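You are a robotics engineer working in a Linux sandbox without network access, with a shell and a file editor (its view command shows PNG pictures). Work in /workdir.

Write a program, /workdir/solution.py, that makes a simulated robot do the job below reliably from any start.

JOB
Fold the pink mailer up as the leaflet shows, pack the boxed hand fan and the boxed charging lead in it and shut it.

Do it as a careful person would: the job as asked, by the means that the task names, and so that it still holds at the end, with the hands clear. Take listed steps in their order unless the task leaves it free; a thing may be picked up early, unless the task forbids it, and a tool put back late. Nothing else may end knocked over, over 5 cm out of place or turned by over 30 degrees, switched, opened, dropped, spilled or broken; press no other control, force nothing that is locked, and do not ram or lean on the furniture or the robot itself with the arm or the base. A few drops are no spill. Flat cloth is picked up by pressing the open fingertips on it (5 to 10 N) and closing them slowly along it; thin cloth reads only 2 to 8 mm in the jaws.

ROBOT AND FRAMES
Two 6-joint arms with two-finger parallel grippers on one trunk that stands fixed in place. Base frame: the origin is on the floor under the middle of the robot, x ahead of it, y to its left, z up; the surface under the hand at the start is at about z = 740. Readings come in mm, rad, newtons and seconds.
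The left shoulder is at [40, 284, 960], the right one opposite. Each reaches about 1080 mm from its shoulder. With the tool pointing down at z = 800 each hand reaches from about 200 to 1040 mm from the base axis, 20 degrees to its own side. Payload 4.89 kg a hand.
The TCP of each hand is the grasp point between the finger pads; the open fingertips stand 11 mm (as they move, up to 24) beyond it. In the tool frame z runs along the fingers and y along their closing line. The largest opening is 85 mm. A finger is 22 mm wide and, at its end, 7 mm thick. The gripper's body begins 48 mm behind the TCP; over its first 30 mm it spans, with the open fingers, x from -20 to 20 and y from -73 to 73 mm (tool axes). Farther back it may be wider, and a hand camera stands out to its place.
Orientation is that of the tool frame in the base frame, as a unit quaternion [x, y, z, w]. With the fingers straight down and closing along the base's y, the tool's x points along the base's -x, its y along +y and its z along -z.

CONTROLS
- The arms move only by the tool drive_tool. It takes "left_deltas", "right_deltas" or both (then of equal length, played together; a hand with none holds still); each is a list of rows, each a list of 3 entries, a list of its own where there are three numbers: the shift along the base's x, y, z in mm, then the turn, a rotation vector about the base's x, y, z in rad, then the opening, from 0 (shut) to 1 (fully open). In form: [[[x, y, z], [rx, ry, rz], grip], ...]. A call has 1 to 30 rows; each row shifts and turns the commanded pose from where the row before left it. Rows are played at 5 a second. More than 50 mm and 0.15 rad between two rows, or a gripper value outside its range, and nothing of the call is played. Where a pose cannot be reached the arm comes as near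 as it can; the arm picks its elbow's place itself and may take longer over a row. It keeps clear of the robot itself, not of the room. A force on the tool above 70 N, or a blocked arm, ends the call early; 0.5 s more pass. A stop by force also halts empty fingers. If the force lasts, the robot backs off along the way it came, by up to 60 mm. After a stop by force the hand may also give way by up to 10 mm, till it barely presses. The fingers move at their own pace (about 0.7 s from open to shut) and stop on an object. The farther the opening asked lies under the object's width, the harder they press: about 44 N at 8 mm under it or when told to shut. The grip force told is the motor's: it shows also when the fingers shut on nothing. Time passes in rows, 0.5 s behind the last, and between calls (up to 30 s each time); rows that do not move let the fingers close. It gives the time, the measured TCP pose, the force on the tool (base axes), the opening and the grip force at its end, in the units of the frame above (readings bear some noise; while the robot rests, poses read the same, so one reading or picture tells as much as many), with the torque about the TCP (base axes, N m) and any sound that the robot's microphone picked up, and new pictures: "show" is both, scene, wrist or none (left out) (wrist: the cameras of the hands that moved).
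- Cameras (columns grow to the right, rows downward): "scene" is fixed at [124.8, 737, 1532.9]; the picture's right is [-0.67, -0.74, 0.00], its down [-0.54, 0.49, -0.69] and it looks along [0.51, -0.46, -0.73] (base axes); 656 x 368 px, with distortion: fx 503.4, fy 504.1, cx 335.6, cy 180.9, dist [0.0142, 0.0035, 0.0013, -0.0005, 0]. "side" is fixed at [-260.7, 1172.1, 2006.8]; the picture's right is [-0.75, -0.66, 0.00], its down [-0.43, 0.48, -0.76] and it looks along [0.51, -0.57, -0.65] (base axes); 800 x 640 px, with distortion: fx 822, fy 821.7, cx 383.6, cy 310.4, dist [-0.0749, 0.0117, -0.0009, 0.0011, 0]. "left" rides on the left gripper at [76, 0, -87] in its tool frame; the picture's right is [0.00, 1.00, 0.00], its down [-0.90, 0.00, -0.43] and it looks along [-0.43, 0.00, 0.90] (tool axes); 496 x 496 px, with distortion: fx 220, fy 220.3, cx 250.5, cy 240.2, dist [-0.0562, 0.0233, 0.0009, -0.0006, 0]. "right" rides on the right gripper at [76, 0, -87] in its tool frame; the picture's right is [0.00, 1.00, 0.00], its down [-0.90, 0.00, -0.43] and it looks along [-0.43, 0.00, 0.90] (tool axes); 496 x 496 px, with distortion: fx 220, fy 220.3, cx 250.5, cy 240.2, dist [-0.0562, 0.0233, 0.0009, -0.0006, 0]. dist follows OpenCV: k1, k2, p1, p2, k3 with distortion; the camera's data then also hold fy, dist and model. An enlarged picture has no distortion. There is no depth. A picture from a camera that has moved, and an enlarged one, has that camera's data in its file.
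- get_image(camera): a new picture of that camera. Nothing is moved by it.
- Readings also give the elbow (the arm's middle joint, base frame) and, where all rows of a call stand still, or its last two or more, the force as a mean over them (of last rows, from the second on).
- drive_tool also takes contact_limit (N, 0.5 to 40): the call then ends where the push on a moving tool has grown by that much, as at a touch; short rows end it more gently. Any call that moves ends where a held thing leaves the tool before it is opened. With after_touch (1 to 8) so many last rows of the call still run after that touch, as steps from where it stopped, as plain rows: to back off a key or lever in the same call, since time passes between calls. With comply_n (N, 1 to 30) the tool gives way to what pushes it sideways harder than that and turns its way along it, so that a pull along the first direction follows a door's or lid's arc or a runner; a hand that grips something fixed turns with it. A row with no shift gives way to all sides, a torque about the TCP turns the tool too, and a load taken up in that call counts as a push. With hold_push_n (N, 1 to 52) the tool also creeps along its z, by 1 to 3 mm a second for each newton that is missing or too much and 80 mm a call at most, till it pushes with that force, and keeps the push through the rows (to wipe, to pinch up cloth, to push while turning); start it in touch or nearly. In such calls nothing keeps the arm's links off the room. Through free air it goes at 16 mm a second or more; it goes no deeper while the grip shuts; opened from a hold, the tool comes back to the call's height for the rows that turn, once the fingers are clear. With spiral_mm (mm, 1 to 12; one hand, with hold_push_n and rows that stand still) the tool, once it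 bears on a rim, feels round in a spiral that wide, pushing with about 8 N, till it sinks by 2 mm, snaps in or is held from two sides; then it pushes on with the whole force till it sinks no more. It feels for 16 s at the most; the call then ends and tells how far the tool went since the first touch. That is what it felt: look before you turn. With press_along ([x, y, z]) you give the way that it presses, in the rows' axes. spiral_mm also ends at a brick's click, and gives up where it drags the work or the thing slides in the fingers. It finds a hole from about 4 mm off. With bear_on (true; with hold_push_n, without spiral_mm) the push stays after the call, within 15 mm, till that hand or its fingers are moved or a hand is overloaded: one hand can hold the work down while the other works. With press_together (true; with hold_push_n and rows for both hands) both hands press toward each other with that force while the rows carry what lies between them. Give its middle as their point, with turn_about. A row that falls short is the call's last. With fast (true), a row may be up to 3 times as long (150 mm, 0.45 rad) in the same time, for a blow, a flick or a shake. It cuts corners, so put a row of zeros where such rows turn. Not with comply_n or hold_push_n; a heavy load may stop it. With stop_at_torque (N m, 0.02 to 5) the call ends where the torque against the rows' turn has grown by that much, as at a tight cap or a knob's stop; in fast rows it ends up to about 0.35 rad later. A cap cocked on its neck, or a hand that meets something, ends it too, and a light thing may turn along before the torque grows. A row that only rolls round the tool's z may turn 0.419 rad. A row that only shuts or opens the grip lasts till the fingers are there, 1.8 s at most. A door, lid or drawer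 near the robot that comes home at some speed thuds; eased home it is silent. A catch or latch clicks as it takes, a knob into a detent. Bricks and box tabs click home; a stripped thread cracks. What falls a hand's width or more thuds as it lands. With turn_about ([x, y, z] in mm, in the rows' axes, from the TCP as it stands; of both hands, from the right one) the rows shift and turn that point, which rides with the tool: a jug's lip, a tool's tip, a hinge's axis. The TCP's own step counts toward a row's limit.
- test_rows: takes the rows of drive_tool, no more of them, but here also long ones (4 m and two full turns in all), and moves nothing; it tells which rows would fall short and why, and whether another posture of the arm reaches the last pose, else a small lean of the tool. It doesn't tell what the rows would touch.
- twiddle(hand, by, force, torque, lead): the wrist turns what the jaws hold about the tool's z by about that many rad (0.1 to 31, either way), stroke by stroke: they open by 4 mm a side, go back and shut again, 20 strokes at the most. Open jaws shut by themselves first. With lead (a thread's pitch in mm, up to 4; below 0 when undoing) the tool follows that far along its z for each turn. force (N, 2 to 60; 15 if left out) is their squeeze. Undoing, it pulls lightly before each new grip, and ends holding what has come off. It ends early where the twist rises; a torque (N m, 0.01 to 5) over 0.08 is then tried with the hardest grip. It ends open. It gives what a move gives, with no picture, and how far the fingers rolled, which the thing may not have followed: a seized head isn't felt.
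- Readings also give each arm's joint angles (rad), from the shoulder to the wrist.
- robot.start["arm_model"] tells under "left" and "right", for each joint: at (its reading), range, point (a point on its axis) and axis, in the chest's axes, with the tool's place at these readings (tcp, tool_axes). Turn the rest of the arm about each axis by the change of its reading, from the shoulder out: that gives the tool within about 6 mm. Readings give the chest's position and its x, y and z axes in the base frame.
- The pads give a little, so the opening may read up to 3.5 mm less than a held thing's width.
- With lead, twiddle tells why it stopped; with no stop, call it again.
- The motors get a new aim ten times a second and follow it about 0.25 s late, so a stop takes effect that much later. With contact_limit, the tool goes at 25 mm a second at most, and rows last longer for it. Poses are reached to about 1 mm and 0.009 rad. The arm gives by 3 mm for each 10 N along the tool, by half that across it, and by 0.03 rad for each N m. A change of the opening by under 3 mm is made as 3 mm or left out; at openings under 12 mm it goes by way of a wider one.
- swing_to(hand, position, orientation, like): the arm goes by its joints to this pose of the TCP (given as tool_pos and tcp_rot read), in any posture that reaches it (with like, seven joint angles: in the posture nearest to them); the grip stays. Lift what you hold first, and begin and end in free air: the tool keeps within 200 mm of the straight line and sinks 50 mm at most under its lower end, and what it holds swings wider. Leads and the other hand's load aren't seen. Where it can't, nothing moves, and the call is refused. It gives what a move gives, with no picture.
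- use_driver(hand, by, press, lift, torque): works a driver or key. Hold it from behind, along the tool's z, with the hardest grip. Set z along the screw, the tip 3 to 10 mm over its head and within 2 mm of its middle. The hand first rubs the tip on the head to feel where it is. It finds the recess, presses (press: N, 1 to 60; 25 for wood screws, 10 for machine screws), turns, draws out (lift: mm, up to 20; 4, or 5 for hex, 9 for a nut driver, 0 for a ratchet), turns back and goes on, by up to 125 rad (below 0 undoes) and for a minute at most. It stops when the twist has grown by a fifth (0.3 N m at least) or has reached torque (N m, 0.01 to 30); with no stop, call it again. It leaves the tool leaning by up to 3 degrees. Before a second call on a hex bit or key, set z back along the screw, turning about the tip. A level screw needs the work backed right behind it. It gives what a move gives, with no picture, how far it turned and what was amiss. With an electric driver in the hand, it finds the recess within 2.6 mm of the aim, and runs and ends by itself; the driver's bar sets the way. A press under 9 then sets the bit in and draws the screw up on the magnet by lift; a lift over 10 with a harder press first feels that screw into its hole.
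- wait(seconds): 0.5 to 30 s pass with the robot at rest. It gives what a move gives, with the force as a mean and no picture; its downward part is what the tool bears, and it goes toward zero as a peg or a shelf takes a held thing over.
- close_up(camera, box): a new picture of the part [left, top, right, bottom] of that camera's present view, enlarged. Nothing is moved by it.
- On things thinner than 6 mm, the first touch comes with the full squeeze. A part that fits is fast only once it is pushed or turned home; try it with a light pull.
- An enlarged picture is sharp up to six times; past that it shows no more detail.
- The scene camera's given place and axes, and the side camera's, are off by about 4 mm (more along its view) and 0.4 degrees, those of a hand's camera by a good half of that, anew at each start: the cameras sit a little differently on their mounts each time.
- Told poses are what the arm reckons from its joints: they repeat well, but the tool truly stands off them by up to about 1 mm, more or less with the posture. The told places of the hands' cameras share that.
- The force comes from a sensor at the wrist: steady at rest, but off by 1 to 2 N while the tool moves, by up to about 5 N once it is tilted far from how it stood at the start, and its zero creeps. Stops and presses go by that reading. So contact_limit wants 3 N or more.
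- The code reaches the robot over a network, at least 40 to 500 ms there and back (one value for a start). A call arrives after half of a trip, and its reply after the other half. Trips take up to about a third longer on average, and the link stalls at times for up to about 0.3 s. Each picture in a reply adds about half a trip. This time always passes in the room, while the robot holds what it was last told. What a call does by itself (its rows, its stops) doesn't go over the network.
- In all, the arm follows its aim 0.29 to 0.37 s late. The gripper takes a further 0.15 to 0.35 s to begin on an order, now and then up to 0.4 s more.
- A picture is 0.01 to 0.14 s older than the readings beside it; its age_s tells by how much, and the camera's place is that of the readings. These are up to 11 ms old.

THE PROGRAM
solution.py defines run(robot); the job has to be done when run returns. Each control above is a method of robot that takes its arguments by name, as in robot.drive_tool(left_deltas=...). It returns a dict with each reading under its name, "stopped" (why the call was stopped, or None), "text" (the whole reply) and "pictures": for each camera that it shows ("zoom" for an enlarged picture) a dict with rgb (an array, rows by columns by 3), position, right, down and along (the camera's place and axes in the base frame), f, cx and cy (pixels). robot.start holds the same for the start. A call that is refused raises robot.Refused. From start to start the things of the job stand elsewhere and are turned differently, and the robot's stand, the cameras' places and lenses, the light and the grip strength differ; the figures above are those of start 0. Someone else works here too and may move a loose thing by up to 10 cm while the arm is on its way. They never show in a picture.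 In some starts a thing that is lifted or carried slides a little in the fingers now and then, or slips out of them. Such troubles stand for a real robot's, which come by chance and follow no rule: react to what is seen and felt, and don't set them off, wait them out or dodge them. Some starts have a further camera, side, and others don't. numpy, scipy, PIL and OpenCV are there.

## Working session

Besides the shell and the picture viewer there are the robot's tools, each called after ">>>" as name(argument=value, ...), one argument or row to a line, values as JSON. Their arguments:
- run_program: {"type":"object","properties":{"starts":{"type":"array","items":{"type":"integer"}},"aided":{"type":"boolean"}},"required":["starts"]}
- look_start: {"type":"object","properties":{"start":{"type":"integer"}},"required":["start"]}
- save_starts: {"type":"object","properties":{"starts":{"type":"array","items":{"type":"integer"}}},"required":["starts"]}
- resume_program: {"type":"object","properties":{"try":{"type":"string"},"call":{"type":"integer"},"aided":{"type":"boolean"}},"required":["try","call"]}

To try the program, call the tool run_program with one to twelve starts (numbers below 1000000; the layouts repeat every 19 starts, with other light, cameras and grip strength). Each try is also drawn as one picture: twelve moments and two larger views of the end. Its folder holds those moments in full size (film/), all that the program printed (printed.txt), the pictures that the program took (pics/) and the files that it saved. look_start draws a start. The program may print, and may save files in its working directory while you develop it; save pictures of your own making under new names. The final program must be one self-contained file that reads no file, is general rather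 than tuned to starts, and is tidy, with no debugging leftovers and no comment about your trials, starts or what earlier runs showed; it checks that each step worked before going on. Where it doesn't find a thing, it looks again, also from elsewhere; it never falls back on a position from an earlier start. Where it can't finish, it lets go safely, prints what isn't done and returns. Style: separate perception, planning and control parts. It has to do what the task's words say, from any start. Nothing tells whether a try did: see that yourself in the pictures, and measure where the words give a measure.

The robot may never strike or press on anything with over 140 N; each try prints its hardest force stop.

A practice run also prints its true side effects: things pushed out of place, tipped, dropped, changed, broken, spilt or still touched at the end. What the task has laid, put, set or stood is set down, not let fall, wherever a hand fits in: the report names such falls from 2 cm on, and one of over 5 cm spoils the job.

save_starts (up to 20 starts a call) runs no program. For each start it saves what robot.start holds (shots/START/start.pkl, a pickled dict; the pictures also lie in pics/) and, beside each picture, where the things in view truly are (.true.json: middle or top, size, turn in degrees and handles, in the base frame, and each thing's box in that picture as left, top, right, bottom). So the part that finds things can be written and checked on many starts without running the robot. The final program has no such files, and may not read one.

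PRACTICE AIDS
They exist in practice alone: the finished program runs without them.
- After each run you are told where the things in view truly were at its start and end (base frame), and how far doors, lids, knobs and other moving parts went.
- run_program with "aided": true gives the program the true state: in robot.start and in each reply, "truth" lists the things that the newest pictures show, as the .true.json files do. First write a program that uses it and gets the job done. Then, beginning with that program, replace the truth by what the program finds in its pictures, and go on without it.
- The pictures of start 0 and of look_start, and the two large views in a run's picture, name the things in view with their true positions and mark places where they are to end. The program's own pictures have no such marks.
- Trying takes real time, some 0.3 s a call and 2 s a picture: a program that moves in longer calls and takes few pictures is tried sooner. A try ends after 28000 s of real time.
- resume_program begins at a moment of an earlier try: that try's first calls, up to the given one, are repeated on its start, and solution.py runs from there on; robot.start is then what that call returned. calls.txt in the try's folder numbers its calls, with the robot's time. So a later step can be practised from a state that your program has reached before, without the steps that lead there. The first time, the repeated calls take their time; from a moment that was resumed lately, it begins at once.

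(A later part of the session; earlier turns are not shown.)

```bash
cd /workdir; sed -n 222,268p runs/062_start321/calls.txt | awk '{printf "%s:%s:%s  ", $1,$2,$4} NR%6==0{print ""}'; echo; cmp solution.py dev/v/062/solution_final.py && echo "solution.py is the tested version"
```

```text
222:409.1:drive_tool  223:410.9:drive_tool  224:412.0:wait  225:412.1:get_image  226:412.2:get_image  227:415.5:drive_tool  
228:418.1:drive_tool  229:421.2:drive_tool  230:423.6:drive_tool  231:425.0:drive_tool  232:426.1:wait  233:427.2:wait  
234:427.3:get_image  235:427.5:get_image  236:429.2:drive_tool  237:430.3:wait  238:430.4:get_image  239:433.7:drive_tool  
240:434.8:wait  241:434.9:get_image  242:438.6:drive_tool  243:439.6:wait  244:439.7:get_image  245:442.8:drive_tool  
246:443.9:wait  247:443.9:get_image  248:445.2:drive_tool  249:448.0:drive_tool  250:450.8:drive_tool  251:452.6:drive_tool  
252:455.4:drive_tool  253:456.6:drive_tool  254:457.7:wait  255:457.8:get_image  256:461.2:drive_tool  257:462.3:wait  
258:462.4:get_image  259:466.0:drive_tool  260:467.1:wait  261:467.2:get_image  262:470.6:drive_tool  263:471.7:wait  
264:471.8:get_image  265:473.1:drive_tool  266:475.8:drive_tool  267:479.0:drive_tool  268:480.8:drive_tool  
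solution.py is the tested version
```

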